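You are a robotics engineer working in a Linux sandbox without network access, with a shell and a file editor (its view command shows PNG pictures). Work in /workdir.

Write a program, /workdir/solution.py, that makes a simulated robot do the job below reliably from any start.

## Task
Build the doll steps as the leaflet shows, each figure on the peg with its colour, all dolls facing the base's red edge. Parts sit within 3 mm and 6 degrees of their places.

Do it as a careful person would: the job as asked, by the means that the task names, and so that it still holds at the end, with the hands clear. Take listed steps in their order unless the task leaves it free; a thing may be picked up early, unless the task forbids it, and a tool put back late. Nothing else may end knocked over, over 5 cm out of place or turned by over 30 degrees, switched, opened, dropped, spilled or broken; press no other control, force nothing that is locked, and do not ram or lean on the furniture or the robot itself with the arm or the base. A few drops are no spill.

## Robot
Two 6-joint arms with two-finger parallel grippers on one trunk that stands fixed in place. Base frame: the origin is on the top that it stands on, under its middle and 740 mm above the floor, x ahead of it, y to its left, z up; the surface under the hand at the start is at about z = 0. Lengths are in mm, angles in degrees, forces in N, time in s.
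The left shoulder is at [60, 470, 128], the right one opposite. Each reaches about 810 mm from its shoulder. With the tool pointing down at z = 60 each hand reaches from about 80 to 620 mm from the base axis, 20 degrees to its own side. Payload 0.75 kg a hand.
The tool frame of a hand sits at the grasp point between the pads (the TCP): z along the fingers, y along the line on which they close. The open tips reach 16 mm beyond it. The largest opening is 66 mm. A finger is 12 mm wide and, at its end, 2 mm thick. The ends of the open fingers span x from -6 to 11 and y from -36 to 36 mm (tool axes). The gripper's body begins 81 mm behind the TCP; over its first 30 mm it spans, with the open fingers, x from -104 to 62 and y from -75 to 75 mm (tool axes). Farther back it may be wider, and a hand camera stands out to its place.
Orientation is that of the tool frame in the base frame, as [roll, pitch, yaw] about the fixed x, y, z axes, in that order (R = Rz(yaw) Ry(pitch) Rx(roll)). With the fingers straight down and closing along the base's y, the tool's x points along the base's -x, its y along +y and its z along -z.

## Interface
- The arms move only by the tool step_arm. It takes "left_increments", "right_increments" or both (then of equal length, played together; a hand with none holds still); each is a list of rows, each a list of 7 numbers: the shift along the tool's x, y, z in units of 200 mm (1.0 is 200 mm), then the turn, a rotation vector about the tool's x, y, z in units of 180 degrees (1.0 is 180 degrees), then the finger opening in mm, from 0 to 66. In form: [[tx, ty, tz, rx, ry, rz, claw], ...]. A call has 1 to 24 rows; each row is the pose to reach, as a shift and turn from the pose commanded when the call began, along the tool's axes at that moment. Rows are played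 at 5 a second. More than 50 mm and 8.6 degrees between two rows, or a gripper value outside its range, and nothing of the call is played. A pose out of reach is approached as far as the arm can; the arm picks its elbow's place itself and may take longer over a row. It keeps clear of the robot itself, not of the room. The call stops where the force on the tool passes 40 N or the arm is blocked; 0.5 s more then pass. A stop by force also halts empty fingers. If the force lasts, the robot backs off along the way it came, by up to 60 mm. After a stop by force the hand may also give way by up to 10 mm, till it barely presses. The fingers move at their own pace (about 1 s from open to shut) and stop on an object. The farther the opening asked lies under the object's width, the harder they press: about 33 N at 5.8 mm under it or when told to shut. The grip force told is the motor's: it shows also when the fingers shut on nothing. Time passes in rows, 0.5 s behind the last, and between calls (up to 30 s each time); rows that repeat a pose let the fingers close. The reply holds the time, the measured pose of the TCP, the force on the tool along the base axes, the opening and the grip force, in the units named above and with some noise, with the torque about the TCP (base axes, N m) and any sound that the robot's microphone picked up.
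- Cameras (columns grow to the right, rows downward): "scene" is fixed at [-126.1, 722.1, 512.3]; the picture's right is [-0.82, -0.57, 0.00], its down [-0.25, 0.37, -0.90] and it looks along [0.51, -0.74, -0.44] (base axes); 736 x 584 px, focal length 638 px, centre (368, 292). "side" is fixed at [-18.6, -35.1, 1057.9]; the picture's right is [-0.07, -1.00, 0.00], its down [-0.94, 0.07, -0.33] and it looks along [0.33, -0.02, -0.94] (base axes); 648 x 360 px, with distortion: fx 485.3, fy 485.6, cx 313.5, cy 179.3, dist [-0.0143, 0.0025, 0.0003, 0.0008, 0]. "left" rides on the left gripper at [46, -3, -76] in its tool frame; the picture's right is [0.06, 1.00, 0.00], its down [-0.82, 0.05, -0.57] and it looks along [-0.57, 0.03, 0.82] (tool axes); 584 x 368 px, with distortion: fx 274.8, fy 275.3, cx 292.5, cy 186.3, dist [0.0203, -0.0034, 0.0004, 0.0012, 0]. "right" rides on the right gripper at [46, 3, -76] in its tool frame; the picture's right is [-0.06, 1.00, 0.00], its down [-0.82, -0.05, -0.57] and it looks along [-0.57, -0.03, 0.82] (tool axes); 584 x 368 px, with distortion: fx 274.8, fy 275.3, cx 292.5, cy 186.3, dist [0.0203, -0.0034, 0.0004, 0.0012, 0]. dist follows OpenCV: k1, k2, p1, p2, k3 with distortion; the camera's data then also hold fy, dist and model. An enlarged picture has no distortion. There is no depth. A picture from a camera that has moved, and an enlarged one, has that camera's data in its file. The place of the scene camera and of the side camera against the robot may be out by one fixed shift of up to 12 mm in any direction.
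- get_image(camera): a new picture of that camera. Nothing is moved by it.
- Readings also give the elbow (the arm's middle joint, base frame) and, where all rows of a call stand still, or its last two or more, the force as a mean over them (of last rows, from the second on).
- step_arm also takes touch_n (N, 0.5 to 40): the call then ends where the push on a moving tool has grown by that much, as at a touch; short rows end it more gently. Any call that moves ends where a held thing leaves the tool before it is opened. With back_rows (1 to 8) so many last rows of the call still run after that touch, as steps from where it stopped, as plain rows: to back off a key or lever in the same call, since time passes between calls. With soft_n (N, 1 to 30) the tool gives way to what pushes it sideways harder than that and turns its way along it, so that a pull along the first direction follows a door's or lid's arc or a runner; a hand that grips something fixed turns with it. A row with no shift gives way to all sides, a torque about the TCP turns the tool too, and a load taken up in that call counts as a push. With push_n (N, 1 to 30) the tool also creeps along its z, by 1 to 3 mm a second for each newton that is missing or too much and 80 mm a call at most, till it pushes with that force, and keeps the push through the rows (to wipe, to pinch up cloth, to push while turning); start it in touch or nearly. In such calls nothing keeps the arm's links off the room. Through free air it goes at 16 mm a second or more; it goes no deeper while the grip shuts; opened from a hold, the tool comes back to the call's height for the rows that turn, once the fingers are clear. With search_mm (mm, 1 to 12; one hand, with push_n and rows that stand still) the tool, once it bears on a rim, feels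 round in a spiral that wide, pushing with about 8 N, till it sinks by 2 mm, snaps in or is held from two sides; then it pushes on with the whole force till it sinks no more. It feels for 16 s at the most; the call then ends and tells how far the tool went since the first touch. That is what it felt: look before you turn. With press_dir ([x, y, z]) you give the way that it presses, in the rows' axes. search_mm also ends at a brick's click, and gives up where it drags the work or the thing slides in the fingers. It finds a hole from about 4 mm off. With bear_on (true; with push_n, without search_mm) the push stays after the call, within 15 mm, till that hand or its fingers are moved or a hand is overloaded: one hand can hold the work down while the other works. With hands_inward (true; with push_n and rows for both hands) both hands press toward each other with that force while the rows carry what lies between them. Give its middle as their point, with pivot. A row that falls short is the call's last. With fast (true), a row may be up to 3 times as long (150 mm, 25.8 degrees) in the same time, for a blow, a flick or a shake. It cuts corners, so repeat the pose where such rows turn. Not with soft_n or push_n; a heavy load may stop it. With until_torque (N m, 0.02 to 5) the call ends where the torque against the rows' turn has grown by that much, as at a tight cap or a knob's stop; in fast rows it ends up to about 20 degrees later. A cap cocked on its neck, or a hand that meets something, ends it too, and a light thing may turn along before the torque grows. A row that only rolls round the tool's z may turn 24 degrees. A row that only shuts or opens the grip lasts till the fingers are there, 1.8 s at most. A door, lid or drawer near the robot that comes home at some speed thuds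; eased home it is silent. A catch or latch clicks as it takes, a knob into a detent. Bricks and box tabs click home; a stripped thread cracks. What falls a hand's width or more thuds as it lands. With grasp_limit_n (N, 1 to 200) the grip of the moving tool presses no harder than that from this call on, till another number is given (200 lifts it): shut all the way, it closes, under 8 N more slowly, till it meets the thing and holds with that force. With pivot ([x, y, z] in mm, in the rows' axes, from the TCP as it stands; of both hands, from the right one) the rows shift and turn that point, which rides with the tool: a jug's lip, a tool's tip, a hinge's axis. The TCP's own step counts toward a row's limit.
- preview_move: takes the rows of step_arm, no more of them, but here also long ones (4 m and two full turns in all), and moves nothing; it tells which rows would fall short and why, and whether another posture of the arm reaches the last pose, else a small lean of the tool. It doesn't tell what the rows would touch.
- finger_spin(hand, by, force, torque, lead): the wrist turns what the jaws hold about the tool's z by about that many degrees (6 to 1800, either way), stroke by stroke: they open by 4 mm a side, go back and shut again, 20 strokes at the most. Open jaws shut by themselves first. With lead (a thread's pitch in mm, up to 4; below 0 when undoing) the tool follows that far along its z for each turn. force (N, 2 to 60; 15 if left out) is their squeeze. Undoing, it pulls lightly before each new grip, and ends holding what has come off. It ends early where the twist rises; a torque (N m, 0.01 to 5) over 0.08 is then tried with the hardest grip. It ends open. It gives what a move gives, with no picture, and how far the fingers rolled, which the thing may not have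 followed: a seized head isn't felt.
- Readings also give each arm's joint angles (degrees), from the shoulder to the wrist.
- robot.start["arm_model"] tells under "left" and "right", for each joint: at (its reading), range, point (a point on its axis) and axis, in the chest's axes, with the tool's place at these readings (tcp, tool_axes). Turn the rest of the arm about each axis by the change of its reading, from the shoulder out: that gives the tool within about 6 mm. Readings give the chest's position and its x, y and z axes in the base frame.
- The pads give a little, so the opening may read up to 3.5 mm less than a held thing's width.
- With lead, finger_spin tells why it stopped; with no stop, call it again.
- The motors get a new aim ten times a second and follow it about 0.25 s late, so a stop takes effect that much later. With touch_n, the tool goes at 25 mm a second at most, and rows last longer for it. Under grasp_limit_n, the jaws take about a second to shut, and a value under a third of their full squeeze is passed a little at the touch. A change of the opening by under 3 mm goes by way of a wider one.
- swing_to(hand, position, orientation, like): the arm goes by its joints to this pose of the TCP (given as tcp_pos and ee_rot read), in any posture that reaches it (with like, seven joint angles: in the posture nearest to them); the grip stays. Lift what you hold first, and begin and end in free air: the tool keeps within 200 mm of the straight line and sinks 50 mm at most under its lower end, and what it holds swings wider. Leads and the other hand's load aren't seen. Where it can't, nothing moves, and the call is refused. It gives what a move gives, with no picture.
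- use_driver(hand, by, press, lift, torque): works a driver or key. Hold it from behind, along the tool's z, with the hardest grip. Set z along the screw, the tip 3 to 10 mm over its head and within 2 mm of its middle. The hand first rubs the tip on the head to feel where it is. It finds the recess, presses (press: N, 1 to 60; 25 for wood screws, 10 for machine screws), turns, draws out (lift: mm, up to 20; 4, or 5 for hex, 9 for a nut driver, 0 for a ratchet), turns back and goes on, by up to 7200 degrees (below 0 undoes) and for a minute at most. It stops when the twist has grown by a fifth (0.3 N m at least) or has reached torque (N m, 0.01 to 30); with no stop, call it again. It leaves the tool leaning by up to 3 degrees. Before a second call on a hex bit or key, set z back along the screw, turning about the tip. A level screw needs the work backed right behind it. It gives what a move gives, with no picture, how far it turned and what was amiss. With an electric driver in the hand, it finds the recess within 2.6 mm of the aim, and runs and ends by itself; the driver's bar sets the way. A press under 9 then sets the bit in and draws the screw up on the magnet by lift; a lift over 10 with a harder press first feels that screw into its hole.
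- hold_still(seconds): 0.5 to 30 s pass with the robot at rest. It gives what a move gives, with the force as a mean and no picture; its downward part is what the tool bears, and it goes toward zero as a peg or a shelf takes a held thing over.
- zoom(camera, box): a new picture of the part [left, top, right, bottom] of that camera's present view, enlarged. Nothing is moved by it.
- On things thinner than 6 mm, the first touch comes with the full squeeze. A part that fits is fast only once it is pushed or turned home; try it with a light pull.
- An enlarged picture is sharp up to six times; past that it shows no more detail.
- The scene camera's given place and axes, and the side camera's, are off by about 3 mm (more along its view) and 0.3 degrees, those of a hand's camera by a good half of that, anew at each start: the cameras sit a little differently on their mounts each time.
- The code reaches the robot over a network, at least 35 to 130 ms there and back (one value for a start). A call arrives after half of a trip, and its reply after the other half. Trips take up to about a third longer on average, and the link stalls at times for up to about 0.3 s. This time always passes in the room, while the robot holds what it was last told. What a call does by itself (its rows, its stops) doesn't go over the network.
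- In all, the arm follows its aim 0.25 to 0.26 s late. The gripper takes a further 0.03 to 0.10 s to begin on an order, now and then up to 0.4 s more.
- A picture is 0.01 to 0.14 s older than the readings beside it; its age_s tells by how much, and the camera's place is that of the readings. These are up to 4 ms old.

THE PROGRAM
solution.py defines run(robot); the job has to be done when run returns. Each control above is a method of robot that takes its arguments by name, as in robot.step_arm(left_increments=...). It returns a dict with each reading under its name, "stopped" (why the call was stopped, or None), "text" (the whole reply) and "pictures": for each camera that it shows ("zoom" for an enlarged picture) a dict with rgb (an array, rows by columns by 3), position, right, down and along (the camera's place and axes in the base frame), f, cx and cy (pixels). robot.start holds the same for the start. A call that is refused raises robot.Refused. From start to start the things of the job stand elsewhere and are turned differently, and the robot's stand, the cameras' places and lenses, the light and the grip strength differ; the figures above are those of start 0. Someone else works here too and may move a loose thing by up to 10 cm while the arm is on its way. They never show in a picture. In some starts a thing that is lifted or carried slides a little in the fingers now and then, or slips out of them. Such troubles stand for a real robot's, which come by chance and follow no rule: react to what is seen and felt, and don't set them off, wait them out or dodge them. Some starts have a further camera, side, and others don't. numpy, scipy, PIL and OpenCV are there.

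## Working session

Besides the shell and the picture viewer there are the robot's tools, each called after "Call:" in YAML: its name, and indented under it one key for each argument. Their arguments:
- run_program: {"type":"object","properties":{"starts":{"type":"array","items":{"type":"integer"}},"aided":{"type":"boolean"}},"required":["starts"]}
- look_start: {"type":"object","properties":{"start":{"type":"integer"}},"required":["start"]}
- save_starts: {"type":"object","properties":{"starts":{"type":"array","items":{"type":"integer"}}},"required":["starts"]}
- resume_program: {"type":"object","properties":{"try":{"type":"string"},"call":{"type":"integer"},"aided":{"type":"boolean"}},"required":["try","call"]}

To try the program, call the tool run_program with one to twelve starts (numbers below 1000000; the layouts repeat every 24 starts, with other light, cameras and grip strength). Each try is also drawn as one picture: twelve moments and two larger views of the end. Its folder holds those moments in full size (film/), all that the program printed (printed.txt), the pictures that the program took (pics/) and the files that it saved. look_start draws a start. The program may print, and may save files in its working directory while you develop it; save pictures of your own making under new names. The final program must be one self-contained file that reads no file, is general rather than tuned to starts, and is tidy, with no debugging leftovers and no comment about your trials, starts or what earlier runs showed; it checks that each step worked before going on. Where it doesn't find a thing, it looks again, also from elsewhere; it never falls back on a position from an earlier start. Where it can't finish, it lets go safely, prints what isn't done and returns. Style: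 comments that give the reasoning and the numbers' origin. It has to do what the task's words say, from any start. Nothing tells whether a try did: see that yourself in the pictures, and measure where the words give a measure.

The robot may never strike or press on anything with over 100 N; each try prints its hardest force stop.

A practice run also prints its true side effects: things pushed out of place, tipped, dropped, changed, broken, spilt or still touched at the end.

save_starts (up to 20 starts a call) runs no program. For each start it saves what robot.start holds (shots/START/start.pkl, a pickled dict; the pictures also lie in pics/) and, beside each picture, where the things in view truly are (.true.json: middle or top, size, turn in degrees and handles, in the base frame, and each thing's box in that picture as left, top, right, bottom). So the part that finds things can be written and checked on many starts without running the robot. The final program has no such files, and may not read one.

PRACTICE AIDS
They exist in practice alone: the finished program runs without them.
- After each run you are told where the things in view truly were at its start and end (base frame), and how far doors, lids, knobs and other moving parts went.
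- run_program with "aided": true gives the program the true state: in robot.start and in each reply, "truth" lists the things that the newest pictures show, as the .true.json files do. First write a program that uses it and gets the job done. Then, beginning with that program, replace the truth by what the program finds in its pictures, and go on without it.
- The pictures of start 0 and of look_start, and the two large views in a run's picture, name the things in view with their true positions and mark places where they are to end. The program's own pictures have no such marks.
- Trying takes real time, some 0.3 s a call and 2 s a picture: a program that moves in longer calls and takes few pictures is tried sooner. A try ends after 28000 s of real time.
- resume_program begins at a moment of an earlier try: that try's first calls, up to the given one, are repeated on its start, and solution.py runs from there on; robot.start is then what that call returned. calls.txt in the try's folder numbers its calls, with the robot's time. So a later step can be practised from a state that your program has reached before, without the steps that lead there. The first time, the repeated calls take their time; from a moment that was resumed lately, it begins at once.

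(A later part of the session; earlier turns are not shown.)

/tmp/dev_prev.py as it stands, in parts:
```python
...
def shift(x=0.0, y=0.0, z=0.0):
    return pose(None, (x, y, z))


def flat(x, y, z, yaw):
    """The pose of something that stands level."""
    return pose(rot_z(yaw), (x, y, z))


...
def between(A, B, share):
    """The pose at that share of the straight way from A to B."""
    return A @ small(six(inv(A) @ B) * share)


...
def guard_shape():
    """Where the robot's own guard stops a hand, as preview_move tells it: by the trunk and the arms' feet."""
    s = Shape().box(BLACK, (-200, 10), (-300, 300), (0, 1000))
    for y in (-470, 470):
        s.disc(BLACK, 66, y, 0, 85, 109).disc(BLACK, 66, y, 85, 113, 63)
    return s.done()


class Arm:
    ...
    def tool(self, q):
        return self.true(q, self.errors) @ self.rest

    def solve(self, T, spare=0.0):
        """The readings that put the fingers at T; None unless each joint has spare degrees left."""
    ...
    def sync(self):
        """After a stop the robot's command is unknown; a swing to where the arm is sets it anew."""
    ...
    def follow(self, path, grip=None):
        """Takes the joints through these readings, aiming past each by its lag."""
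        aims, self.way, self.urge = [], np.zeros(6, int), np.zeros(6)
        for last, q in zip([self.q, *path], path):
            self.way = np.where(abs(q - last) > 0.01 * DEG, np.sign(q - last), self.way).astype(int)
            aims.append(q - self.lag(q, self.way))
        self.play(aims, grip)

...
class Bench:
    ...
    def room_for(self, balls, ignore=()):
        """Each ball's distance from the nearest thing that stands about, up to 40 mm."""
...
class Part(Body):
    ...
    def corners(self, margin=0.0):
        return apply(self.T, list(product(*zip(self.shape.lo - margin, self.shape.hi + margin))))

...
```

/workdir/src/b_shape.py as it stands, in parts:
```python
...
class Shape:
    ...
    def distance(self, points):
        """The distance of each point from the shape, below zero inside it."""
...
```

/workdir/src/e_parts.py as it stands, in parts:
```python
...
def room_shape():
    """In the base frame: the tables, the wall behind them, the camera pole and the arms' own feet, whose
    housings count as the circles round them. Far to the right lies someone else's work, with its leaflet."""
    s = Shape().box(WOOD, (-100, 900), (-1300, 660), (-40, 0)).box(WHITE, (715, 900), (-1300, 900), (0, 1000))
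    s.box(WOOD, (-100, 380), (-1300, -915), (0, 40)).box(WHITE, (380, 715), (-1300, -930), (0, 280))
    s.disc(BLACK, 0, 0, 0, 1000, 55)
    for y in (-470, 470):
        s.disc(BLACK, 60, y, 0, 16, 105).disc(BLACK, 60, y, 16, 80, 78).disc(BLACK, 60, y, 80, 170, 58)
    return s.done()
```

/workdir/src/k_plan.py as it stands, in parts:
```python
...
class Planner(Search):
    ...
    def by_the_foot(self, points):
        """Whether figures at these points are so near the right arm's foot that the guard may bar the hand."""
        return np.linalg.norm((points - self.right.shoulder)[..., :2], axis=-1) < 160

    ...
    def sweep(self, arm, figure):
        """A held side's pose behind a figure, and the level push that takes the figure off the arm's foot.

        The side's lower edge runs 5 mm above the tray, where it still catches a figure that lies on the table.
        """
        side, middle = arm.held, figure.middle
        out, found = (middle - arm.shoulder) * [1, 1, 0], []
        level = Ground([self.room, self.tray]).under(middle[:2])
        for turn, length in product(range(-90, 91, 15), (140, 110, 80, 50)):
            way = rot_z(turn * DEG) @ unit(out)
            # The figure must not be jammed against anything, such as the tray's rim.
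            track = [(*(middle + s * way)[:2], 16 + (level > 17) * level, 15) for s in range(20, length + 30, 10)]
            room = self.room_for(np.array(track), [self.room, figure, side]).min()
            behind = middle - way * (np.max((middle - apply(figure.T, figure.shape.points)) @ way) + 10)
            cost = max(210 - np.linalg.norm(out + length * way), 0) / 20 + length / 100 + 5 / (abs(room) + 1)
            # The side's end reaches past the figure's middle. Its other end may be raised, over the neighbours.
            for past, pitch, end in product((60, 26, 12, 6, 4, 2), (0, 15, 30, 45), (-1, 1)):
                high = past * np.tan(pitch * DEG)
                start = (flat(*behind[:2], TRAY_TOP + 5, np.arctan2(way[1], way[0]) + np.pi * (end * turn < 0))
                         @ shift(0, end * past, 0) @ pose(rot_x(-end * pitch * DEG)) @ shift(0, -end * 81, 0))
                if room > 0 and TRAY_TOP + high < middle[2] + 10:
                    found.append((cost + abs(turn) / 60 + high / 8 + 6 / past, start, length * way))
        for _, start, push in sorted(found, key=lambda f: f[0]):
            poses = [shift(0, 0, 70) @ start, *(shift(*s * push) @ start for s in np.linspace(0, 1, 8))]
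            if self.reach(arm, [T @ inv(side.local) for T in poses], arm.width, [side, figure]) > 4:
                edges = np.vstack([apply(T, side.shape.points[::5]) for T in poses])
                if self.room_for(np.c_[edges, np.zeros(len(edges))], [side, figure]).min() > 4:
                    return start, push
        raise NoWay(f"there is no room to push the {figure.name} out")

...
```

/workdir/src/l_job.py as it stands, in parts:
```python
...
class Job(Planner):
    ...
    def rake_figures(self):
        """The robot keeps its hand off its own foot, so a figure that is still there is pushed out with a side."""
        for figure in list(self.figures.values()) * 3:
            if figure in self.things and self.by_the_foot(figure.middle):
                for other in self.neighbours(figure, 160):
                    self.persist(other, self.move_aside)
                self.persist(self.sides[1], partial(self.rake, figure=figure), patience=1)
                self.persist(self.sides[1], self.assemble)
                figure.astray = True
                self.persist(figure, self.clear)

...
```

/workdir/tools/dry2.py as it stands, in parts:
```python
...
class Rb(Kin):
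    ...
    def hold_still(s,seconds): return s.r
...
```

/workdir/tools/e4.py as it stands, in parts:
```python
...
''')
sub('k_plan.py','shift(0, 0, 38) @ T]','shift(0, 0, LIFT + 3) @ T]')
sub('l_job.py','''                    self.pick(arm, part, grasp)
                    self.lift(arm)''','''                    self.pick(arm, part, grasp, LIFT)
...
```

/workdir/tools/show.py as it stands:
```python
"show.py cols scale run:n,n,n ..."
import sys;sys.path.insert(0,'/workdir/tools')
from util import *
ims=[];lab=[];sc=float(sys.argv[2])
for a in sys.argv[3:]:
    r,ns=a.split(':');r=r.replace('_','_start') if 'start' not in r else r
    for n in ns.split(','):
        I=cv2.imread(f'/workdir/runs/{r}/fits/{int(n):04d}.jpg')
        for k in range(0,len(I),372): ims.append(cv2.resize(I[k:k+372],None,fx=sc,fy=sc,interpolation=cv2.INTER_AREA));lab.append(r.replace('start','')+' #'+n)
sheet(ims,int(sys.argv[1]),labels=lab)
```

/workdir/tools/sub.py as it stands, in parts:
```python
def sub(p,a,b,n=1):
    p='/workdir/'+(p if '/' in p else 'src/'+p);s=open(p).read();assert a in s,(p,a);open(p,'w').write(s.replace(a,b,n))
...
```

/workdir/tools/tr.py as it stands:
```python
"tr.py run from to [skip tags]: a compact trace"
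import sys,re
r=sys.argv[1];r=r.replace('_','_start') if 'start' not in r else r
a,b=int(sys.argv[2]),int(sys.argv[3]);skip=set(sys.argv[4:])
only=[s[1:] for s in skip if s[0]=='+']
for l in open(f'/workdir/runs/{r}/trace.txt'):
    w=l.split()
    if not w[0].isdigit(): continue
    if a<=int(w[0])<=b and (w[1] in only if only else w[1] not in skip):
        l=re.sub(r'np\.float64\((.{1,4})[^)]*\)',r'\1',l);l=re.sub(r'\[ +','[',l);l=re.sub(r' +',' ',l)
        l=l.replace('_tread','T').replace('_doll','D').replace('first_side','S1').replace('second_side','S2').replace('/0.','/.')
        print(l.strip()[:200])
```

```bash
cd /workdir; cat runs/028_start92/log.txt
```

```text
hover [ 214. -432.  150.] -76.0 [90.0, 210.0] end [75. 18.] 77.6 f [-0.5 -0.9 -0.7]
(0, -20, 44) [ 256. -423.  130.] -76.0 [71.0, 190.0] end [117.  27.] 120.6 f [ 0.3 -0.5  2.2]
(0, -20, 38) [ 250. -424.  130.] -76.0 [70.0, 190.0] end [111.  26.] 114.5 f [2.7 1.2 1.3]
(0, -20, 34) [ 247. -425.  130.] -76.0 [70.0, 190.0] end [108.  25.] 111.3 f [3.1 1.6 0. ]
(0, -20, 30) [ 243. -426.  131.] -75.0 [71.0, 192.0] end [105.  23.] 107.3 f [6.  2.3 0.1]
(0, -20, 26) [ 240. -430.  132.] -73.0 [71.0, 193.0] end [103.  16.] 103.8 f [ 5.3 -1.1  1. ]
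(-25, -20, 44) [ 258. -511.  130.] -101.0 [70.0, 189.0] end [118. -26.] 121.2 f [0.9 0.3 1. ]
(-25, -20, 38) [ 252. -510.  130.] -101.0 [70.0, 190.0] end [112. -25.] 115.1 f [ 2.9 -0.1  0.4]
(-25, -20, 34) [ 248. -510.  130.] -101.0 [71.0, 190.0] end [108. -25.] 111.2 f [ 2.7 -0.8  0.8]
(-25, -20, 30) [ 245. -508.  132.] -100.0 [71.0, 194.0] end [105. -24.] 107.9 f [ 7.8 -1.3  1.5]
(35, -20, 44) [ 192. -317.  130.] -41.0 [69.0, 190.0] end [79. 92.] 121.1 f [-0.2  0.1  0.9]
(35, -20, 38) [ 188. -322.  130.] -41.0 [70.0, 191.0] end [75. 87.] 114.7 f [ 2.   2.9 -0.2]
(35, -20, 34) [ 186. -325.  130.] -41.0 [70.0, 191.0] end [73. 84.] 111.1 f [2.2 2.9 0.7]
(35, -20, 30) [ 184. -326.  132.] -41.0 [70.0, 194.0] end [71. 83.] 109.0 f [4.3 6.1 1.6]
(-25, -45, 44) [ 258. -512.  105.] -101.0 [43.0, 166.0] end [118. -27.] 121.4 f [ 0.4 -1.3  1.2]
(-25, -45, 38) [ 252. -511.  105.] -101.0 [44.0, 166.0] end [112. -26.] 115.4 f [ 3.3  0.1 -0.3]
(-25, -45, 34) [ 247. -509.  106.] -101.0 [44.0, 167.0] end [107. -24.] 110.0 f [ 2.6 -0.9  0.1]
(-25, -45, 30) [ 245. -508.  106.] -102.0 [44.0, 168.0] end [106. -21.] 107.9 f [4.6 1.4 0.9]
(-25, -45, 26) [ 242. -505.  106.] -105.0 [44.0, 169.0] end [104. -14.] 104.7 f [7.  2.6 0. ]
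(0, -45, 44) [ 256. -423.  105.] -76.0 [44.0, 166.0] end [117.  27.] 120.6 f [-0.4 -0.2  1.8]
(0, -45, 38) [ 250. -424.  105.] -76.0 [44.0, 166.0] end [111.  26.] 114.5 f [ 3.   1.1 -0.8]
(0, -45, 34) [ 246. -425.  105.] -76.0 [44.0, 166.0] end [107.  25.] 110.4 f [ 3.1  0.7 -0.1]
(0, -45, 30) [ 243. -427.  106.] -75.0 [44.0, 168.0] end [105.  22.] 107.1 f [ 8.1  1.6 -1.5]
(35, -45, 44) [ 193. -318.  104.] -41.0 [43.0, 165.0] end [80. 91.] 121.0 f [ 0.2 -0.1  2. ]
(35, -45, 38) [ 188. -322.  105.] -41.0 [44.0, 165.0] end [75. 87.] 114.7 f [3.  1.8 0.1]
(35, -45, 34) [ 185. -325.  105.] -41.0 [44.0, 166.0] end [72. 84.] 110.4 f [2.4 2.7 0.4]
(35, -45, 30) [ 182. -326.  106.] -42.0 [43.0, 169.0] end [68. 84.] 107.8 f [1.2 3.6 0.4]
```

```bash
cd /workdir/tools; ls -d ../runs/*_start{17,41,65,89,20,44,68,92} 2>/dev/null; for r in 024_65 025_89; do echo == $r; python3 tr.py $r 0 4000 | grep -v SHORT | grep -n -E "red ?D|red doll" | cut -c1-200 | head -30; done
```

```text
../runs/010_start20
../runs/018_start17
../runs/020_start20
../runs/021_start41
../runs/021_start44
../runs/022_start44
../runs/024_start65
../runs/024_start68
../runs/025_start89
../runs/025_start92
../runs/026_start92
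../runs/027_start92
../runs/028_start92
== 024_65
36:209 found red doll [154.92 -433.81 50.5 ] 1.54 0.61 [156.07 -435.72 50.5 ] 0.00
41:255 fit #26 r 0.86 tray:216/.88 S1:33/.97 S2:39/.97 base:22/.95 redD:37/.70
43:257 fit #27 r 0.80 tray:28/.25 redD:144/.96
44:257 facing red doll -76.79 30.74 0.00
45:257 TROUBLE red doll no hand reaches the red doll
48:274 fit #28 r 0.13 redD:51/.16
49:274 fit #29 r 0.12 redD:56/.14
51:274 fit #30 r 0.13 redD:51/.16
56:288 found red doll [217.67 -441.37 11.19] 0.72 0.60 [218.99 -444.15 11.16] 97.23
59:299 fit #33 r 0.82 redD:82/.98
60:301 fit #34 r 0.78 tray:11/.27 redD:210/.84
61:301 facing red doll 52.67 2.84 0.15
564:1377 found red doll [220.79 -444.11 11.19] 0.99 0.73 [219.1 -442.23 11.85] 98.80
566:1381 fit #154 r 0.92 tray:315/.92 S2:7/.86 base:119/.98 redD:63/1.00
567:1382 fit #155 r 0.81 redD:201/.86
568:1382 facing red doll 10.77 29.74 0.00
569:1382 check red doll [211.59 -530.74 -126.79 59.96 106.28 98.01] 29.74
570:1384 take red doll right [-0. -10.6 36.63 -89.35 89.35 53.68] 0.50
571:1391 fit #156 r 0.86 tray:84/.83 redD:85/.99
575:1396 fit #157 r 0.80 tray:17/.82 redD:122/.86
580:1403 fit #158 r 0.76 tray:7/.14 redD:116/.86
581:1404 fit #159 r 0.77 redD:149/.83
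582:1404 facing red doll 179.90 30.84 0.00
583:1405 aside red doll [340. -295. 18.] -117.99 1.00
584:1418 fit #160 r 0.90 tray:71/.73 S1:13/.85 greenT:34/1.00 base:146/.96 redD:116/.98
589:1429 fit #161 r 0.94 tray:166/.99 S2:14/.79 greenT:19/.89 base:141/.95 redD:88/.95
591:1439 fit #162 r 0.90 tray:267/.92 redD:48/.98
592:1440 fit #163 r 0.84 tray:11/1.00 redD:130/.89
593:1440 facing red doll 49.27 7.57 0.07
594:1440 check red doll [261.11 -317.8 -127.51 0.01 0.1 -36.75] 7.57
== 025_89
35:311 found red doll [155.29 -434.07 50.5 ] 1.48 0.53 [156.2 -436.57 50.5 ] 0.00
40:354 fit #25 r 0.74 tray:211/.76 S1:29/.90 S2:36/.69 base:14/.93 redD:38/.68
42:356 fit #26 r 0.80 tray:40/.60 redD:138/.92
43:356 facing red doll -77.64 33.16 0.00
44:357 TROUBLE red doll no hand reaches the red doll
46:374 fit #27 r 0.03 redD:54/.04
47:374 fit #28 r 0.10 redD:53/.11
48:374 fit #29 r 0.03 redD:54/.04
53:385 found red doll [222.04 -425.25 11.19] 0.86 0.48 [221.95 -428.46 10. ] 98.67
56:394 fit #32 r 0.69 tray:50/.60 redD:97/.81
57:395 fit #33 r 0.66 tray:87/.57 redD:221/.73
58:395 facing red doll -46.28 33.26 0.00
487:1329 found red doll [223.02 -426.47 11.19] 1.08 0.68 [223.03 -428.78 12.15] 98.54
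489:1333 fit #142 r 0.72 tray:45/.69 redD:83/.82
490:1334 fit #143 r 0.66 tray:123/.54 redD:209/.76
491:1334 facing red doll -40.63 31.39 0.00
492:1334 check red doll [199.95 -517.34 -129.97 9.36 104.94 64.91] 31.39
493:1336 take red doll right [-0. -10.6 36.63 -89.35 89.35 53.68] 0.50
494:1344 fit #144 r 0.73 tray:139/.68 redD:86/.90
498:1349 fit #145 r 0.67 tray:59/.53 redD:127/.79
503:1355 fit #146 r 0.72 tray:55/.58 redD:130/.83
504:1356 fit #147 r 0.70 tray:42/.60 redD:152/.78
505:1356 facing red doll 177.04 30.91 0.00
506:1357 aside red doll [340. -295. 18.] 2.01 1.00
507:1369 fit #148 r 0.66 tray:162/.49 redD:116/.94
512:1380 fit #149 r 0.75 tray:45/.56 redD:91/.93
514:1390 fit #150 r 0.81 tray:252/.78 S2:15/.60 greenT:93/.95 base:189/.85 redD:46/.85
515:1392 fit #151 r 0.83 redD:137/.89
516:1392 facing red doll 1.06 11.56 0.11
517:1392 check red doll [258.36 -320.1 -128.18 0.1 0.09 34.55] 11.56
```

```bash
cd /workdir/tools; python3 tr.py 024_65 236 290 | cut -c1-330; echo; python3 tr.py 025_89 340 386 | cut -c1-330; for r in 018_17 021_41; do echo == $r; python3 tr.py $r 0 4000 | grep -v SHORT | grep -E "red ?D|red doll" | cut -c1-160 | head -14; done; python3 show.py 3 0.9 024_65:26,27,28 025_89:25,26,27
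```

```text
255 fit #26 r 0.86 tray:216/.88 S1:33/.97 S2:39/.97 base:22/.95 redD:37/.70
256 widened 0.54 0.80
257 fit #27 r 0.80 tray:28/.25 redD:144/.96
257 facing red doll -76.79 30.74 0.00
257 TROUBLE red doll no hand reaches the red doll
262 face right -135 [15, 180, 1.0]
274 widened 0.02 0.13
274 fit #28 r 0.13 redD:51/.16
274 fit #29 r 0.12 redD:56/.14
274 widened 0.02 0.13
274 fit #30 r 0.13 redD:51/.16
275 face right -120 [15, 290, 0.91]
279 fit #31 r 0.00
279 face right 0 [15, 290, 0.91]
287 fit #32 r 0.89 tray:217/.93
288 found red doll [217.67 -441.37 11.19] 0.72 0.60 [218.99 -444.15 11.16] 97.23
289 face right -105 [45, 180, 1.0]
289 detour right 22 3

354 fit #25 r 0.74 tray:211/.76 S1:29/.90 S2:36/.69 base:14/.93 redD:38/.68
356 widened 0.63 0.80
356 fit #26 r 0.80 tray:40/.60 redD:138/.92
356 facing red doll -77.64 33.16 0.00
357 TROUBLE red doll no hand reaches the red doll
363 face right -135 [15, 180]
374 fit #27 r 0.03 redD:54/.04
374 fit #28 r 0.10 redD:53/.11
374 fit #29 r 0.03 redD:54/.04
374 face right -120 [15, 290]
378 fit #30 r 0.00
379 face right 0 [15, 290]
385 fit #31 r 0.82 tray:217/.86
385 found red doll [222.04 -425.25 11.19] 0.86 0.48 [221.95 -428.46 10. ] 98.67
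386 face right -90 [45, 140]
386 detour right 22 4
== 018_17
137 found red doll [156.8 -433.47 50.5 ] 0.00 1.41 0.89
918 fit #129 r 0.78 tray:310/.87 base:14/1.00 redD:32/.06
918 fit #130 r 0.79 tray:308/.88 base:14/1.00 redD:32/.06
919 fit #131 r 0.78 tray:307/.88 base:14/1.00 redD:33/.03
919 TROUBLE red doll the red doll is not where it was
925 fit #132 r 0.79 tray:312/.87 base:14/1.00 redD:29/.07
925 fit #133 r 0.79 tray:311/.87 base:14/1.00 redD:29/.07
926 fit #134 r 0.78 tray:310/.87 base:14/1.00 redD:31/.06
936 found red doll [216.16 -431.43 11.19] 98.00 0.95 0.36
939 fit #137 r 0.89 tray:121/.89 redD:75/1.00
940 fit #138 r 0.86 tray:118/.97 redD:185/.84
940 facing red doll 19.84 28.56 0.00
948 found red doll [215.53 -428.79 11.19] 98.00 1.23 0.54
952 fit #141 r 0.88 tray:206/.90 S1:15/1.00 S2:22/.82 greenT:135/.75 yellowT:52/.85 base:170/.96 redD:75/.99
== 021_41
246 found red doll [156.58 -434.22 50.5 ] 1.48 0.63 [156.18 -436.48 50.5 ] 0.00
308 fit #26 r 0.80 tray:216/.79 S1:34/.97 S2:39/.92 base:18/.94 redD:36/.67
309 fit #27 r 0.84 tray:12/.17 redD:154/.95
309 facing red doll 1.11 33.62 0.00
309 TROUBLE red doll no hand reaches the red doll
324 fit #28 r 0.10 tray:7/.00 redD:55/.13
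324 fit #29 r 0.15 redD:54/.19
324 fit #30 r 0.10 tray:7/.00 redD:55/.13
339 found red doll [218.32 -435.21 11.18] 1.07 0.73 [217.87 -436.94 11.73] 98.69
346 fit #33 r 0.85 tray:101/.87 redD:81/.93
348 fit #34 r 0.80 tray:133/.82 redD:206/.82
348 facing red doll 36.12 27.22 0.00
1414 found red doll [221.21 -438.96 11.19] 0.93 0.72 [219.44 -436.87 11.44] 99.35
1421 fit #135 r 0.92 tray:58/1.00 redD:82/.98
```

View /workdir/view/a.png

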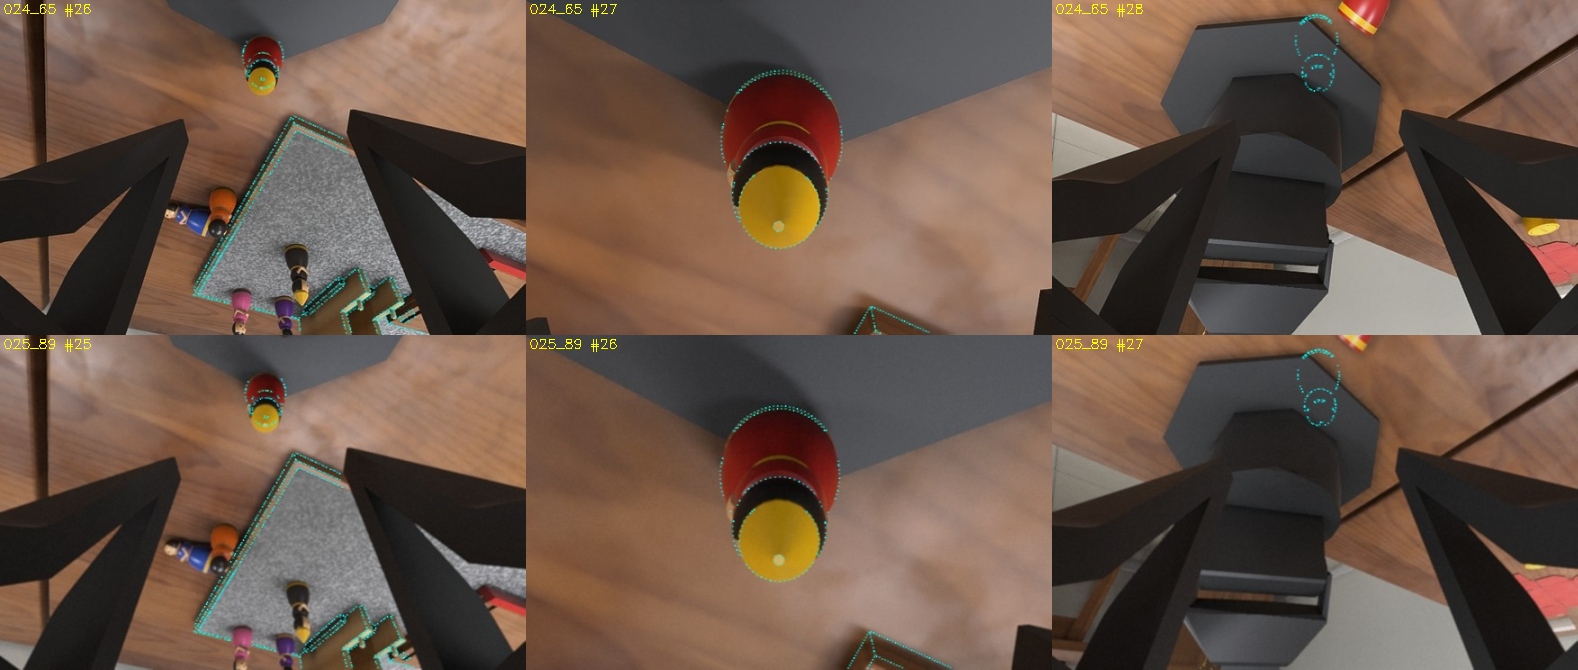

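```bash
cd /workdir; grep -n "" runs/024_start65/calls.txt | sed -n '100,135p' | tr '\n' ';' ; cat > solution.py <<'E'
import sys;sys.path[:0]=['/workdir/tools','/workdir/src']
from util import *
def run(robot):
    a=Arm(robot,'right');a.sync()
    log=open('log.txt','w')
    def tell(tag):
        for cam in ('scene','right'):
            r=robot.get_image(camera=cam)
            for t in r.get('truth',{}).get('things',[]) if isinstance(r.get('truth'),dict) else r.get('truth',[]):
                if t['name']=='red doll':
                    print(tag,cam,t['centre'],t['yaw'],t['foot_top_z'],a.q/DEG,file=log,flush=True);return
        print(tag,'unseen',file=log,flush=True)
    tell('start')
    for k in range(5):
        robot.hold_still(seconds=30);tell(k)
    q0=a.q.copy()
    for w in (20,-20,-60,0,50,70,30):
        q=q0.copy();q[0]=w*DEG
        a.follow(list(np.linspace(a.q,q,14))[1:]);tell(('waist',w))
E
```

```text
100:100 145.6 s zoom;101:101 147.6 s swing_to;102:102 147.7 s preview_move;103:103 151.2 s step_arm;104:104 151.3 s zoom;105:105 151.5 s preview_move;106:106 151.6 s preview_move;107:107 153.2 s step_arm;108:108 153.4 s preview_move;109:109 154.8 s step_arm;110:110 154.9 s zoom;111:111 155.2 s preview_move;112:112 156.0 s step_arm;113:113 157.0 s step_arm;114:114 157.8 s step_arm;115:115 158.0 s preview_move;116:116 160.2 s step_arm;117:117 160.3 s zoom;118:118 160.5 s zoom;119:119 161.3 s preview_move;120:120 166.7 s step_arm;121:121 166.8 s preview_move;122:122 171.9 s step_arm;123:123 172.0 s zoom;124:124 172.2 s preview_move;125:125 173.6 s step_arm;126:126 173.8 s preview_move;127:127 175.2 s step_arm;128:128 177.5 s step_arm;129:129 177.7 s preview_move;130:130 179.9 s step_arm;131:131 180.0 s zoom;132:132 180.3 s preview_move;133:133 185.7 s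 step_arm;134:134 185.8 s zoom;135:135 186.1 s zoom;
```

Call:
run_program:
  starts: [17,20]
  aided: true

```text
start 17: the program ran to its end; ended at 177 s after 33 calls; force stops 0; side effects: none; picture: runs/029_start17/film.png
truly, at the start (base frame, mm): grooved base middle [335.0, 40.0, 28.0], turned -90.0 degrees; stepped side middle [428.0, -144.0, 78.0], turned -90.0 degrees; stepped side middle [429.0, -199.0, 78.0], turned -90.0 degrees; green tread middle [399.0, 336.0, 35.0], turned -90.0 degrees; yellow doll middle [513.0, 54.0, 48.0], turned 10.0 degrees; blue doll middle [360.0, -443.0, 12.0], turned -171.0 degrees; pink doll middle [480.0, -322.0, 48.0], turned -106.0 degrees; white doll middle [162.0, 47.0, 30.0], turned 137.0 degrees; yellow tread middle [231.0, 335.0, 35.0], turned -90.0 degrees; purple doll middle [472.0, -253.0, 48.0], turned 38.0 degrees; green doll middle [161.0, -190.0, 30.0], turned 116.0 degrees; orange doll middle [321.0, -413.0, 30.0], turned 136.0 degrees; red tread middle [315.0, 335.0, 35.0], turned -90.0 degrees; red doll middle [156.0, -439.0, 51.0], turned 106.0 degrees; toy water pot middle [201.0, -15.0, 48.0], turned 136.0 degrees; black doll middle [354.0, -299.0, 53.0], turned -140.0 degrees
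truly, at the end (base frame, mm): grooved base middle [335.0, 40.0, 28.0], turned -90.0 degrees; stepped side middle [428.0, -144.0, 78.0], turned -90.0 degrees; stepped side middle [429.0, -199.0, 78.0], turned -90.0 degrees; green tread middle [399.0, 336.0, 35.0], turned -90.0 degrees; yellow doll middle [513.0, 54.0, 48.0], turned 10.0 degrees; blue doll middle [360.0, -443.0, 12.0], turned -171.0 degrees; pink doll middle [480.0, -322.0, 48.0], turned -106.0 degrees; white doll middle [162.0, 47.0, 30.0], turned 137.0 degrees; yellow tread middle [231.0, 335.0, 35.0], turned -90.0 degrees; purple doll middle [472.0, -253.0, 48.0], turned 38.0 degrees; green doll middle [161.0, -190.0, 30.0], turned 116.0 degrees; orange doll middle [321.0, -413.0, 30.0], turned 136.0 degrees; red tread middle [315.0, 335.0, 35.0], turned -90.0 degrees; red doll middle [218.0, -451.0, 11.0], turned 76.0 degrees; toy water pot middle [201.0, -15.0, 48.0], turned 136.0 degrees; black doll middle [354.0, -299.0, 53.0], turned -140.0 degrees

start 20: the program ran to its end; ended at 177 s after 33 calls; force stops 0; side effects: none; picture: runs/029_start20/film.png
truly, at the start (base frame, mm): grooved base middle [270.0, -6.0, 28.0], turned 168.0 degrees; stepped side middle [430.0, -194.0, 78.0], turned -89.0 degrees; stepped side middle [430.0, -249.0, 78.0], turned -89.0 degrees; green tread middle [398.0, 286.0, 35.0], turned -89.0 degrees; yellow doll middle [149.0, -240.0, 12.0], turned -80.0 degrees; blue doll middle [374.0, -307.0, 48.0], turned 26.0 degrees; pink doll middle [385.0, -434.0, 48.0], turned 126.0 degrees; white doll middle [510.0, -100.0, 48.0], turned -99.0 degrees; yellow tread middle [230.0, 284.0, 35.0], turned -89.0 degrees; purple doll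 middle [143.0, -286.0, 30.0], turned -128.0 degrees; green doll middle [289.0, -360.0, 48.0], turned 98.0 degrees; orange doll middle [451.0, -130.0, 48.0], turned 59.0 degrees; red tread middle [314.0, 285.0, 35.0], turned -89.0 degrees; red doll middle [137.0, -424.0, 50.0], turned -28.0 degrees; toy water pot middle [222.0, -374.0, 48.0], turned 41.0 degrees; black doll middle [155.0, -364.0, 35.0], turned -84.0 degrees
truly, at the end (base frame, mm): grooved base middle [270.0, -6.0, 28.0], turned 168.0 degrees; stepped side middle [430.0, -194.0, 78.0], turned -89.0 degrees; stepped side middle [430.0, -249.0, 78.0], turned -89.0 degrees; green tread middle [398.0, 286.0, 35.0], turned -89.0 degrees; yellow doll middle [149.0, -240.0, 12.0], turned -80.0 degrees; blue doll middle [374.0, -307.0, 48.0], turned 26.0 degrees; pink doll middle [385.0, -434.0, 48.0], turned 126.0 degrees; white doll middle [510.0, -100.0, 48.0], turned -99.0 degrees; yellow tread middle [230.0, 284.0, 35.0], turned -89.0 degrees; purple doll middle [143.0, -286.0, 30.0], turned -128.0 degrees; green doll middle [289.0, -360.0, 48.0], turned 98.0 degrees; orange doll middle [451.0, -130.0, 48.0], turned 59.0 degrees; red tread middle [314.0, 285.0, 35.0], turned -89.0 degrees; red doll middle [137.0, -423.0, 50.0], turned -28.0 degrees; toy water pot middle [222.0, -374.0, 48.0], turned 41.0 degrees; black doll middle [155.0, -364.0, 35.0], turned -84.0 degrees
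```

```bash
cd /workdir; cat runs/029_start17/log.txt runs/029_start20/log.txt
```

```text
start scene [156.0, -439.0, 51.0] 106.0 [17.0, 86.0] [ 50.31   9.3   66.63  -0.07 104.93  50.09]
0 scene [158.0, -439.0, 50.0] 105.0 [15.0, 86.0] [ 50.31   9.3   66.63  -0.07 104.93  50.09]
1 scene [161.0, -438.0, 50.0] 103.0 [15.0, 86.0] [ 50.31   9.3   66.63  -0.07 104.93  50.09]
2 scene [218.0, -451.0, 11.0] 76.0 [-13.0, 36.0] [ 50.31   9.3   66.63  -0.07 104.93  50.09]
3 scene [218.0, -451.0, 11.0] 76.0 [-13.0, 36.0] [ 50.31   9.3   66.63  -0.07 104.93  50.09]
4 scene [218.0, -451.0, 11.0] 76.0 [-13.0, 36.0] [ 50.31   9.3   66.63  -0.07 104.93  50.09]
('waist', 20) scene [218.0, -451.0, 11.0] 76.0 [-13.0, 36.0] [ 19.89   8.82  67.06  -0.25 104.56  50.02]
('waist', -20) scene [218.0, -451.0, 11.0] 76.0 [-13.0, 36.0] [-20.1    9.49  66.61  -0.04 105.04  50.19]
('waist', -60) scene [218.0, -451.0, 11.0] 76.0 [-13.0, 36.0] [-60.14   8.81  66.77  -0.25 104.88  50.2 ]
('waist', 0) scene [218.0, -451.0, 11.0] 76.0 [-13.0, 36.0] [  0.37   9.77  65.74  -0.14 105.28  50.33]
('waist', 50) scene [218.0, -451.0, 11.0] 76.0 [-13.0, 36.0] [ 50.05   9.29  66.57  -0.21 105.02  50.1 ]
('waist', 70) scene [218.0, -451.0, 11.0] 76.0 [-13.0, 36.0] [ 69.92   9.3   66.4   -0.08 105.03  50.  ]
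('waist', 30) scene [218.0, -451.0, 11.0] 76.0 [-13.0, 36.0] [ 30.23   9.14  67.07  -0.28 104.74  50.26]
start scene [137.0, -424.0, 50.0] -28.0 [16.0, 85.0] [33.08 -4.81 94.37 -0.01 91.17 32.98]
0 scene [137.0, -424.0, 50.0] -28.0 [16.0, 85.0] [33.08 -4.81 94.37 -0.01 91.17 32.98]
1 scene [137.0, -424.0, 50.0] -28.0 [15.0, 85.0] [33.08 -4.81 94.37 -0.01 91.17 32.98]
2 scene [137.0, -424.0, 50.0] -28.0 [15.0, 85.0] [33.08 -4.81 94.37 -0.01 91.17 32.98]
3 scene [137.0, -424.0, 50.0] -28.0 [15.0, 86.0] [33.08 -4.81 94.37 -0.01 91.17 32.98]
4 scene [137.0, -423.0, 50.0] -28.0 [14.0, 86.0] [33.08 -4.81 94.37 -0.01 91.17 32.98]
('waist', 20) scene [137.0, -423.0, 50.0] -28.0 [14.0, 86.0] [20.01 -4.76 94.17 -0.23 91.33 32.9 ]
('waist', -20) scene [137.0, -423.0, 50.0] -28.0 [14.0, 86.0] [-19.69  -4.82  94.82  -0.04  90.87  33.2 ]
('waist', -60) scene [137.0, -423.0, 50.0] -28.0 [14.0, 86.0] [-59.99  -5.08  94.35  -0.14  91.06  32.8 ]
('waist', 0) scene [137.0, -423.0, 50.0] -28.0 [14.0, 86.0] [-0.24 -4.28 94.5   0.26 90.92 32.86]
('waist', 50) scene [137.0, -423.0, 50.0] -28.0 [14.0, 86.0] [49.86 -5.08 94.16 -0.17 91.39 32.95]
('waist', 70) scene [137.0, -423.0, 50.0] -28.0 [14.0, 86.0] [69.84 -4.73 94.69  0.21 91.09 32.83]
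('waist', 30) scene [137.0, -423.0, 50.0] -28.0 [14.0, 86.0] [30.18 -4.46 94.12 -0.28 91.   33.17]
```

```bash
cd /workdir; cat > solution.py <<'E'
import sys;sys.path[:0]=['/workdir/tools','/workdir/src']
from util import *
def run(robot):
    r=robot.hold_still(seconds=0.5)
    class R:
        start=r
        def __getattr__(s,k): return getattr(robot,k)
    a=Arm(R(),'right')
    a.grip=0.0
    a.sync()
    T0=a.tool(a.q);C=np.array([60,-470,0.])
    def go(T,step=8):
        A=a.tool(a.q);n=int(max(np.divide(gap(A,T),(step,step/4))))+1
        p=[a.solve(between(A,T,(k+1)/n)) for k in range(n)];a.follow(p+[p[-1]])
    log=open('log.txt','w')
    def tell(tag):
        s=''
        for cam in ('scene',):
          r=robot.get_image(camera=cam)
          for t in r.get('truth',{}).get('things',[]) if isinstance(r.get('truth'),dict) else r.get('truth',[]):
            if t['name']=='stepped side' and t['centre'][0]**2+(t['centre'][1]+470)**2<330**2:
                c=np.array(t['centre']);y=t['yaw']*DEG;e=c[:2]+81*np.array([np.sin(y),-np.cos(y)])-C[:2]
                s+=f" side {t['yaw']} {t['foot_top_z']} end {e.round()}"
            if t['name']=='red doll': s+=f" doll {t['centre']} {t['yaw']} {t['foot_top_z']}"
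        print(tag,s,a.force,file=log,flush=True)
    tell('hover')
    try:
        for dz in (-4,-7,-10,-13):
            go(shift(0,0,dz)@T0,3);tell(dz)
        for az in (5,8,11,14,17,20,23,26,30):
            R=shift(*C)@flat(0,0,0,az*DEG)@shift(*-C)
            go(R@shift(0,0,-13)@T0,3);robot.hold_still(seconds=3);tell(az)
    except Trouble as e: print(e,file=log);tell('x')
E
```

```text
(no output)
```

Call:
resume_program:
  try: "025_start92"
  call: 664
  aided: true

```text
start 92: the program ran to its end; ended at 634 s after 51 calls; force stops 0; side effects: doll side1 is still touched; picture: runs/030_start92/film.png
truly, at the start (base frame, mm): grooved base middle [270.0, -6.0, 28.0], turned 168.0 degrees; stepped side middle [430.0, -194.0, 78.0], turned -89.0 degrees; stepped side middle [430.0, -249.0, 78.0], turned -89.0 degrees; green tread middle [398.0, 286.0, 35.0], turned -89.0 degrees; yellow doll middle [149.0, -240.0, 12.0], turned -80.0 degrees; blue doll middle [374.0, -307.0, 48.0], turned 26.0 degrees; pink doll middle [385.0, -434.0, 48.0], turned 126.0 degrees; white doll middle [510.0, -100.0, 48.0], turned -99.0 degrees; yellow tread middle [230.0, 284.0, 35.0], turned -89.0 degrees; purple doll middle [143.0, -286.0, 30.0], turned -128.0 degrees; green doll middle [289.0, -360.0, 48.0], turned 98.0 degrees; orange doll middle [451.0, -130.0, 48.0], turned 59.0 degrees; red tread middle [314.0, 285.0, 35.0], turned -89.0 degrees; red doll middle [137.0, -424.0, 50.0], turned -28.0 degrees; toy water pot middle [222.0, -374.0, 48.0], turned 41.0 degrees; black doll middle [155.0, -364.0, 35.0], turned -84.0 degrees
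truly, at the end (base frame, mm): grooved base middle [320.0, -2.0, 28.0], turned -31.0 degrees; stepped side middle [224.0, 56.0, 89.0], turned -31.0 degrees; stepped side middle [175.0, -357.0, 140.0], turned -45.0 degrees; green tread middle [398.0, 286.0, 35.0], turned -89.0 degrees; yellow doll middle [149.0, -240.0, 12.0], turned -80.0 degrees; blue doll middle [374.0, -307.0, 48.0], turned 26.0 degrees; pink doll middle [385.0, -434.0, 48.0], turned 126.0 degrees; white doll middle [133.0, -147.0, 30.0], turned -12.0 degrees; yellow tread middle [230.0, 284.0, 35.0], turned -89.0 degrees; purple doll middle [354.0, -224.0, 48.0], turned -50.0 degrees; green doll middle [457.0, -481.0, 30.0], turned -92.0 degrees; orange doll middle [267.0, -225.0, 48.0], turned -20.0 degrees; red tread middle [314.0, 285.0, 35.0], turned -89.0 degrees; red doll middle [137.0, -423.0, 50.0], turned -27.0 degrees; toy water pot middle [222.0, -147.0, 48.0], turned -77.0 degrees; black doll middle [381.0, -526.0, 35.0], turned -105.0 degrees
```

```bash
cd /workdir; cat runs/030_start92/log.txt
```

```text
hover  side -76.0 [90.0, 210.0] end [75. 18.] doll [137.0, -423.0, 50.0] -27.0 [14.0, 86.0] [-0.5 -0.9 -0.7]
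-4  side -76.0 [86.0, 205.0] end [75. 17.] doll [137.0, -423.0, 50.0] -27.0 [14.0, 86.0] [-0.2  0.   2.3]
-7  side -76.0 [83.0, 203.0] end [74. 17.] doll [137.0, -423.0, 50.0] -27.0 [14.0, 86.0] [1.5 2.6 3.6]
-10  side -76.0 [81.0, 203.0] end [76. 18.] doll [137.0, -423.0, 50.0] -27.0 [14.0, 86.0] [ 1.1 -0.1  4.1]
-13  side -76.0 [77.0, 203.0] end [77. 18.] doll [137.0, -423.0, 50.0] -27.0 [14.0, 86.0] [1.5 1.4 4.7]
5  side -69.0 [72.0, 203.0] end [75. 22.] doll [137.0, -423.0, 50.0] -27.0 [14.0, 86.0] [ 3.  -1.2  3.2]
8  side -68.0 [76.0, 205.0] end [73. 30.] doll [137.0, -423.0, 50.0] -27.0 [14.0, 86.0] [-0.7 -0.3 -2.9]
11  side -64.0 [72.0, 203.0] end [72. 31.] doll [137.0, -423.0, 50.0] -27.0 [14.0, 86.0] [0.7 0.4 1.8]
14  side -61.0 [76.0, 205.0] end [70. 37.] doll [137.0, -423.0, 50.0] -27.0 [14.0, 86.0] [ 0.3  1.2 -2.5]
17  side -58.0 [72.0, 204.0] end [69. 39.] doll [137.0, -423.0, 50.0] -27.0 [14.0, 86.0] [ 0.9 -0.8  3.3]
20  side -56.0 [72.0, 204.0] end [64. 44.] doll [137.0, -423.0, 50.0] -27.0 [14.0, 86.0] [ 2.   1.4 -0.2]
23  side -52.0 [74.0, 205.0] end [64. 48.] doll [137.0, -423.0, 50.0] -27.0 [14.0, 86.0] [-0.2 -0.8 -2.2]
26  side -49.0 [71.0, 203.0] end [60. 50.] doll [137.0, -423.0, 50.0] -27.0 [14.0, 86.0] [2.9 1.5 1. ]
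30  side -45.0 [74.0, 206.0] end [58. 56.] doll [137.0, -423.0, 50.0] -27.0 [14.0, 86.0] [-1.  -1.4 -2.8]
```

```bash
cd /workdir/tools; python3 - <<'E'
from sub import *
sub('e_parts.py','''    """In the base frame: the tables, the wall behind them, the camera pole and the arms' own feet, whose
    housings count as the circles round them. Far to the right lies someone else's work, with its leaflet."""''','''    """In the base frame: the tables, the wall behind them, the camera pole and the arms' own feet.
    Far to the right lies someone else's work, with its leaflet."""''')
sub('e_parts.py','16, 80, 78)','16, 80, 65)')
sub('k_plan.py','product((60, 26, 12, 6, 4, 2), (0, 15, 30, 45), (-1, 1))','product((60, 26, 18, 12, 6), (0, 15, 30, 45), (-1, 1))')
sub('k_plan.py','''                if self.room_for(np.c_[edges, np.zeros(len(edges))], [side, figure]).min() > 4:
''','''                # Though it looks slimmer, the foot is solid about as far out as the guard keeps the hand off it.
                if min(self.room_for(np.c_[edges, np.zeros(len(edges))], [side, figure]).min() - 4,
                       guard_shape().distance(edges).min() - 2) > 0:
''')
sub('l_job.py','''            if figure in self.things and self.by_the_foot(figure.middle):
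''','''            # Nothing gets behind a figure that stands on the foot itself.
            if figure in self.things and self.by_the_foot(figure.middle) and guard_shape().distance(figure.corners()).max() > 9:
''')
E
sed -n 1,80p ../src/b_shape.py; cat dry2.py | head -70
```

```text
from a_math import *

# --------------------------------------------------------------------------------------
# Shapes: unions of boxes and upright cone sections. One model serves to predict the edges
# that a camera sees, to tell what hides what, and to keep the hands clear.
# --------------------------------------------------------------------------------------
(NOTHING, WOOD, PALE, FELT, RED, GREEN, YELLOW, ORANGE, WHITE, PINK, BLUE, PURPLE, BLACK, GREY,
 SKIN, BROWN, PEG, HEAD, HOLE, LEAF) = range(20)


class Shape:
    def __init__(self):
        self.boxes, self.cones = [], []

    def box(self, paint, xs, ys, zs, frame=np.eye(4), axes=(0, 1, 2)):
        """Only its edges along the given axes are real; the others are seams within a larger solid."""
        ends = np.array([xs, ys, zs], float)
        self.boxes.append((paint, frame @ shift(*ends.mean(1)), abs(ends[:, 1] - ends[:, 0]) / 2, axes))
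        return self

    def lathe(self, x, y, profile):
        """A turned solid. Each (z, radius, paint) begins a section that ends at the next."""
        for (z0, r0, paint), (z1, r1, _) in zip(profile, profile[1:]):
            if z1 > z0:
                self.cones.append((paint, x, y, z0, z1, r0, r1))
        return self

    def disc(self, paint, x, y, z0, z1, radius):
        return self.lathe(x, y, [(z0, radius, paint), (z1, radius, paint)])

    def done(self, vague=(0, 0)):
        """Tabulates the solids, and points 1 mm apart along all their edges.

        Between the vague heights, the real edges are not like the model's.
        """
        self.vague = vague
        self.paint = np.array([b[0] for b in self.boxes] + [c[0] for c in self.cones], int)
        self.R = np.array([b[1][:3, :3] for b in self.boxes]).reshape(-1, 3, 3)
        self.middle = np.array([b[1][:3, 3] for b in self.boxes]).reshape(-1, 3)
        self.half = np.array([b[2] for b in self.boxes]).reshape(-1, 3)
        self.cone = np.array([c[1:] for c in self.cones], float).reshape(-1, 6).T
        points, along = [], []
        for _, T, half, axes in self.boxes:
            for axis in axes:
                n = int(2 * half[axis] + 0.63)
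                for a, b in ((1, 1), (1, -1), (-1, 1), (-1, -1)):
                    p = np.tile(np.roll([0, a, b], axis) * half, (n, 1))
                    p[:, axis] = ((np.arange(n) + 0.5) / n * 2 - 1) * half[axis]
                    points.append(apply(T, p))
                    along.append(np.tile(T[:3, axis], (n, 1)))
        rims = {(x, y, z, r) for _, x, y, z0, z1, r0, r1 in self.cones for z, r in ((z0, r0), (z1, r1))}
        for x, y, z, r in sorted(rims):
            a = np.linspace(0, 2 * np.pi, int(6.3 * r + 0.63), endpoint=False)
            points.append(np.c_[x + r * np.cos(a), y + r * np.sin(a), np.full(len(a), z)])
            along.append(np.c_[-np.sin(a), np.cos(a), 0 * a])
        self.points, self.along = np.vstack(points), np.vstack(along)
        self.lo, self.hi = self.points.min(0), self.points.max(0)
        self.centre, self.radius = (self.lo + self.hi) / 2, np.linalg.norm(self.hi - self.lo) / 2
        return self

    @cached_property
    def skin(self):
        """Random points on the surface, with their paints and normals, as seen from all round."""
        rng, found = np.random.default_rng(0), []
        for eye in self.centre + 2000 * unit(rng.normal(size=(40, 3))):
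            rays = unit(rng.uniform(self.lo, self.hi, (150, 3)) - eye)
            t, paint, normal = self.cast(eye, rays)
            found.append(np.c_[eye + t[:, None] * rays, paint, normal][np.isfinite(t)])
        found = rng.permutation(np.vstack(found))
        return found[:, :3], found[:, 3].astype(int), found[:, 4:]

    @cached_property
    def balls(self):
        """The surface as small balls (x, y, z, radius), close enough that no doll fits between."""
        points = np.vstack([self.points, self.skin[0]])
        points = points[np.unique(np.floor(points / (11 if self.radius < 50 else 17)), axis=0, return_index=True)[1]]
        return np.c_[points, np.zeros(len(points))]

    def edges(self, eye):
        """Edge points and their directions, with the cones' outlines as seen from the eye."""
"whole job on a kinematic stand-in with perfect sight: dry2.py starts..."
import os;os.environ["OMP_NUM_THREADS"]="1"
from util import *
from fakerobot import Kin
import c_arm,l_job,j_search,i_hands,g_bench,k_plan
from l_job import *
c_arm.LAG[:]=0
LOG=[]
for m in(l_job,j_search,i_hands,g_bench,k_plan): m.TRACE=lambda *a:LOG.append(a)
class Rb(Kin):
    class Refused(Exception): pass
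    def hold_still(s,seconds): return s.r
class R:
    found=1;seen=support=__import__('collections').defaultdict(lambda:99)
    def shows(s,*a): return True
class Dry(Job):
    def take_stock(s):
        n=s.n;tray,B=true_bodies(n);s.tray.local=tray.T;s.things=[s.tray];rng=np.random.default_rng(n)
        S=sorted([B['side1'],B['side2']],key=lambda b:-b.T[1,3]);B['first side'],B['second side']=S;B['pot']=B['toy water pot'];G=Ground([s.room,s.tray])
        for p in [s.base,*s.racked,*s.figures.values()]:
            b=B[p.name];p.put(b.T,s.tray);t=getattr(b,'truth',None)
            if t and t['tilt']:
                Rm=rot_z(rng.uniform(0,6.3))@rot_x(t['tilt']*DEG);p.put(pose(Rm,G.rest(p.shape,Rm[None],np.array([t['centre'][:2]]))[0]),s.tray)
            s.things.append(p)
        s.things.append(Body('leaflet',leaflet_shape(),shift(-200,212,0)@pose(rot_x(-33*DEG)),s.tray));s.overview(False)
    def measure(s,*a): return R()
    def retrace(s,*a): pass
    def read_face(s,arm,d): d.yaw_doubt=1.5*DEG*(d.kind=='doll')
    def find(s,parts,*a): s.things+=parts
    def pick(s,a,p,g,*k): s.robot.want=g.width;Job.pick(s,a,p,g,*k)
if __name__=='__main__':
  for n in map(int,sys.argv[1:]):
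    LOG.clear();rb=Rb(n);t=time.time();j=Dry(rb);j.n=n;j.build()
    for a in j.arms: j.park(a)
    o=[]
    for a in LOG:
        if a[0]=='take': o.append(a[1][:3]+('L' if a[2]=='left' else '')+'%.1f'%a[4])
        if a[0]=='aside': o.append('>(%d,%d%s)'%(*a[2][:2],'' if a[4]>.9 else ' lying'))
        if a[0]=='sweep': o.append('SWEEP %s %s %s %.0f %s'%a[1:])
        if a[0]=='detour': o.append('~%d'%a[2])
        if a[0]=='stroke': o.append('B%s%d/%d'%(a[1][0],a[2],a[3]))
        if a[0] in('TROUBLE','noway'): o.append('!'+str(a[-1]))
    print(n,'%.0fs'%(time.time()-t),'rows',rb.rows,'missing',[p.name for p in j.places if not p.seated],' '.join(o).replace(' >','>'),flush=True)
```

```bash
cd /workdir/tools; grep -n TROUBLE ../runs/025_start{76,79,74,78,81,83,89,91,95}/trace.txt | cut -c1-250
```

```text
../runs/025_start76/trace.txt:100: 497 TROUBLE blue doll the blue doll is not where it was
../runs/025_start76/trace.txt:180: 710 TROUBLE orange doll the orange doll is not where it was
../runs/025_start76/trace.txt:806:1975 TROUBLE orange doll the right arm stopped in row 3 (right hand): the force on the tool passed its limit at 43 N (the readings are from after the stop); the commanded pose is now the measured one
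../runs/025_start79/trace.txt:40: 340 TROUBLE pot no hand reaches the pot
../runs/025_start79/trace.txt:44: 367 TROUBLE pot no hand reaches the pot
../runs/025_start79/trace.txt:271: 858 TROUBLE pot no hand reaches the pot
../runs/025_start79/trace.txt:276: 872 TROUBLE pot no hand reaches the pot
../runs/025_start79/trace.txt:297: 925 TROUBLE red doll the fingers missed the red doll
../runs/025_start79/trace.txt:322: 982 TROUBLE red doll the fingers missed the red doll
../runs/025_start78/trace.txt:73: 429 TROUBLE black doll no hand reaches the black doll
../runs/025_start78/trace.txt:79: 446 TROUBLE black doll no hand reaches the black doll
../runs/025_start83/trace.txt:123: 564 TROUBLE base the base is not where it was
../runs/025_start89/trace.txt:44: 357 TROUBLE red doll no hand reaches the red doll
```

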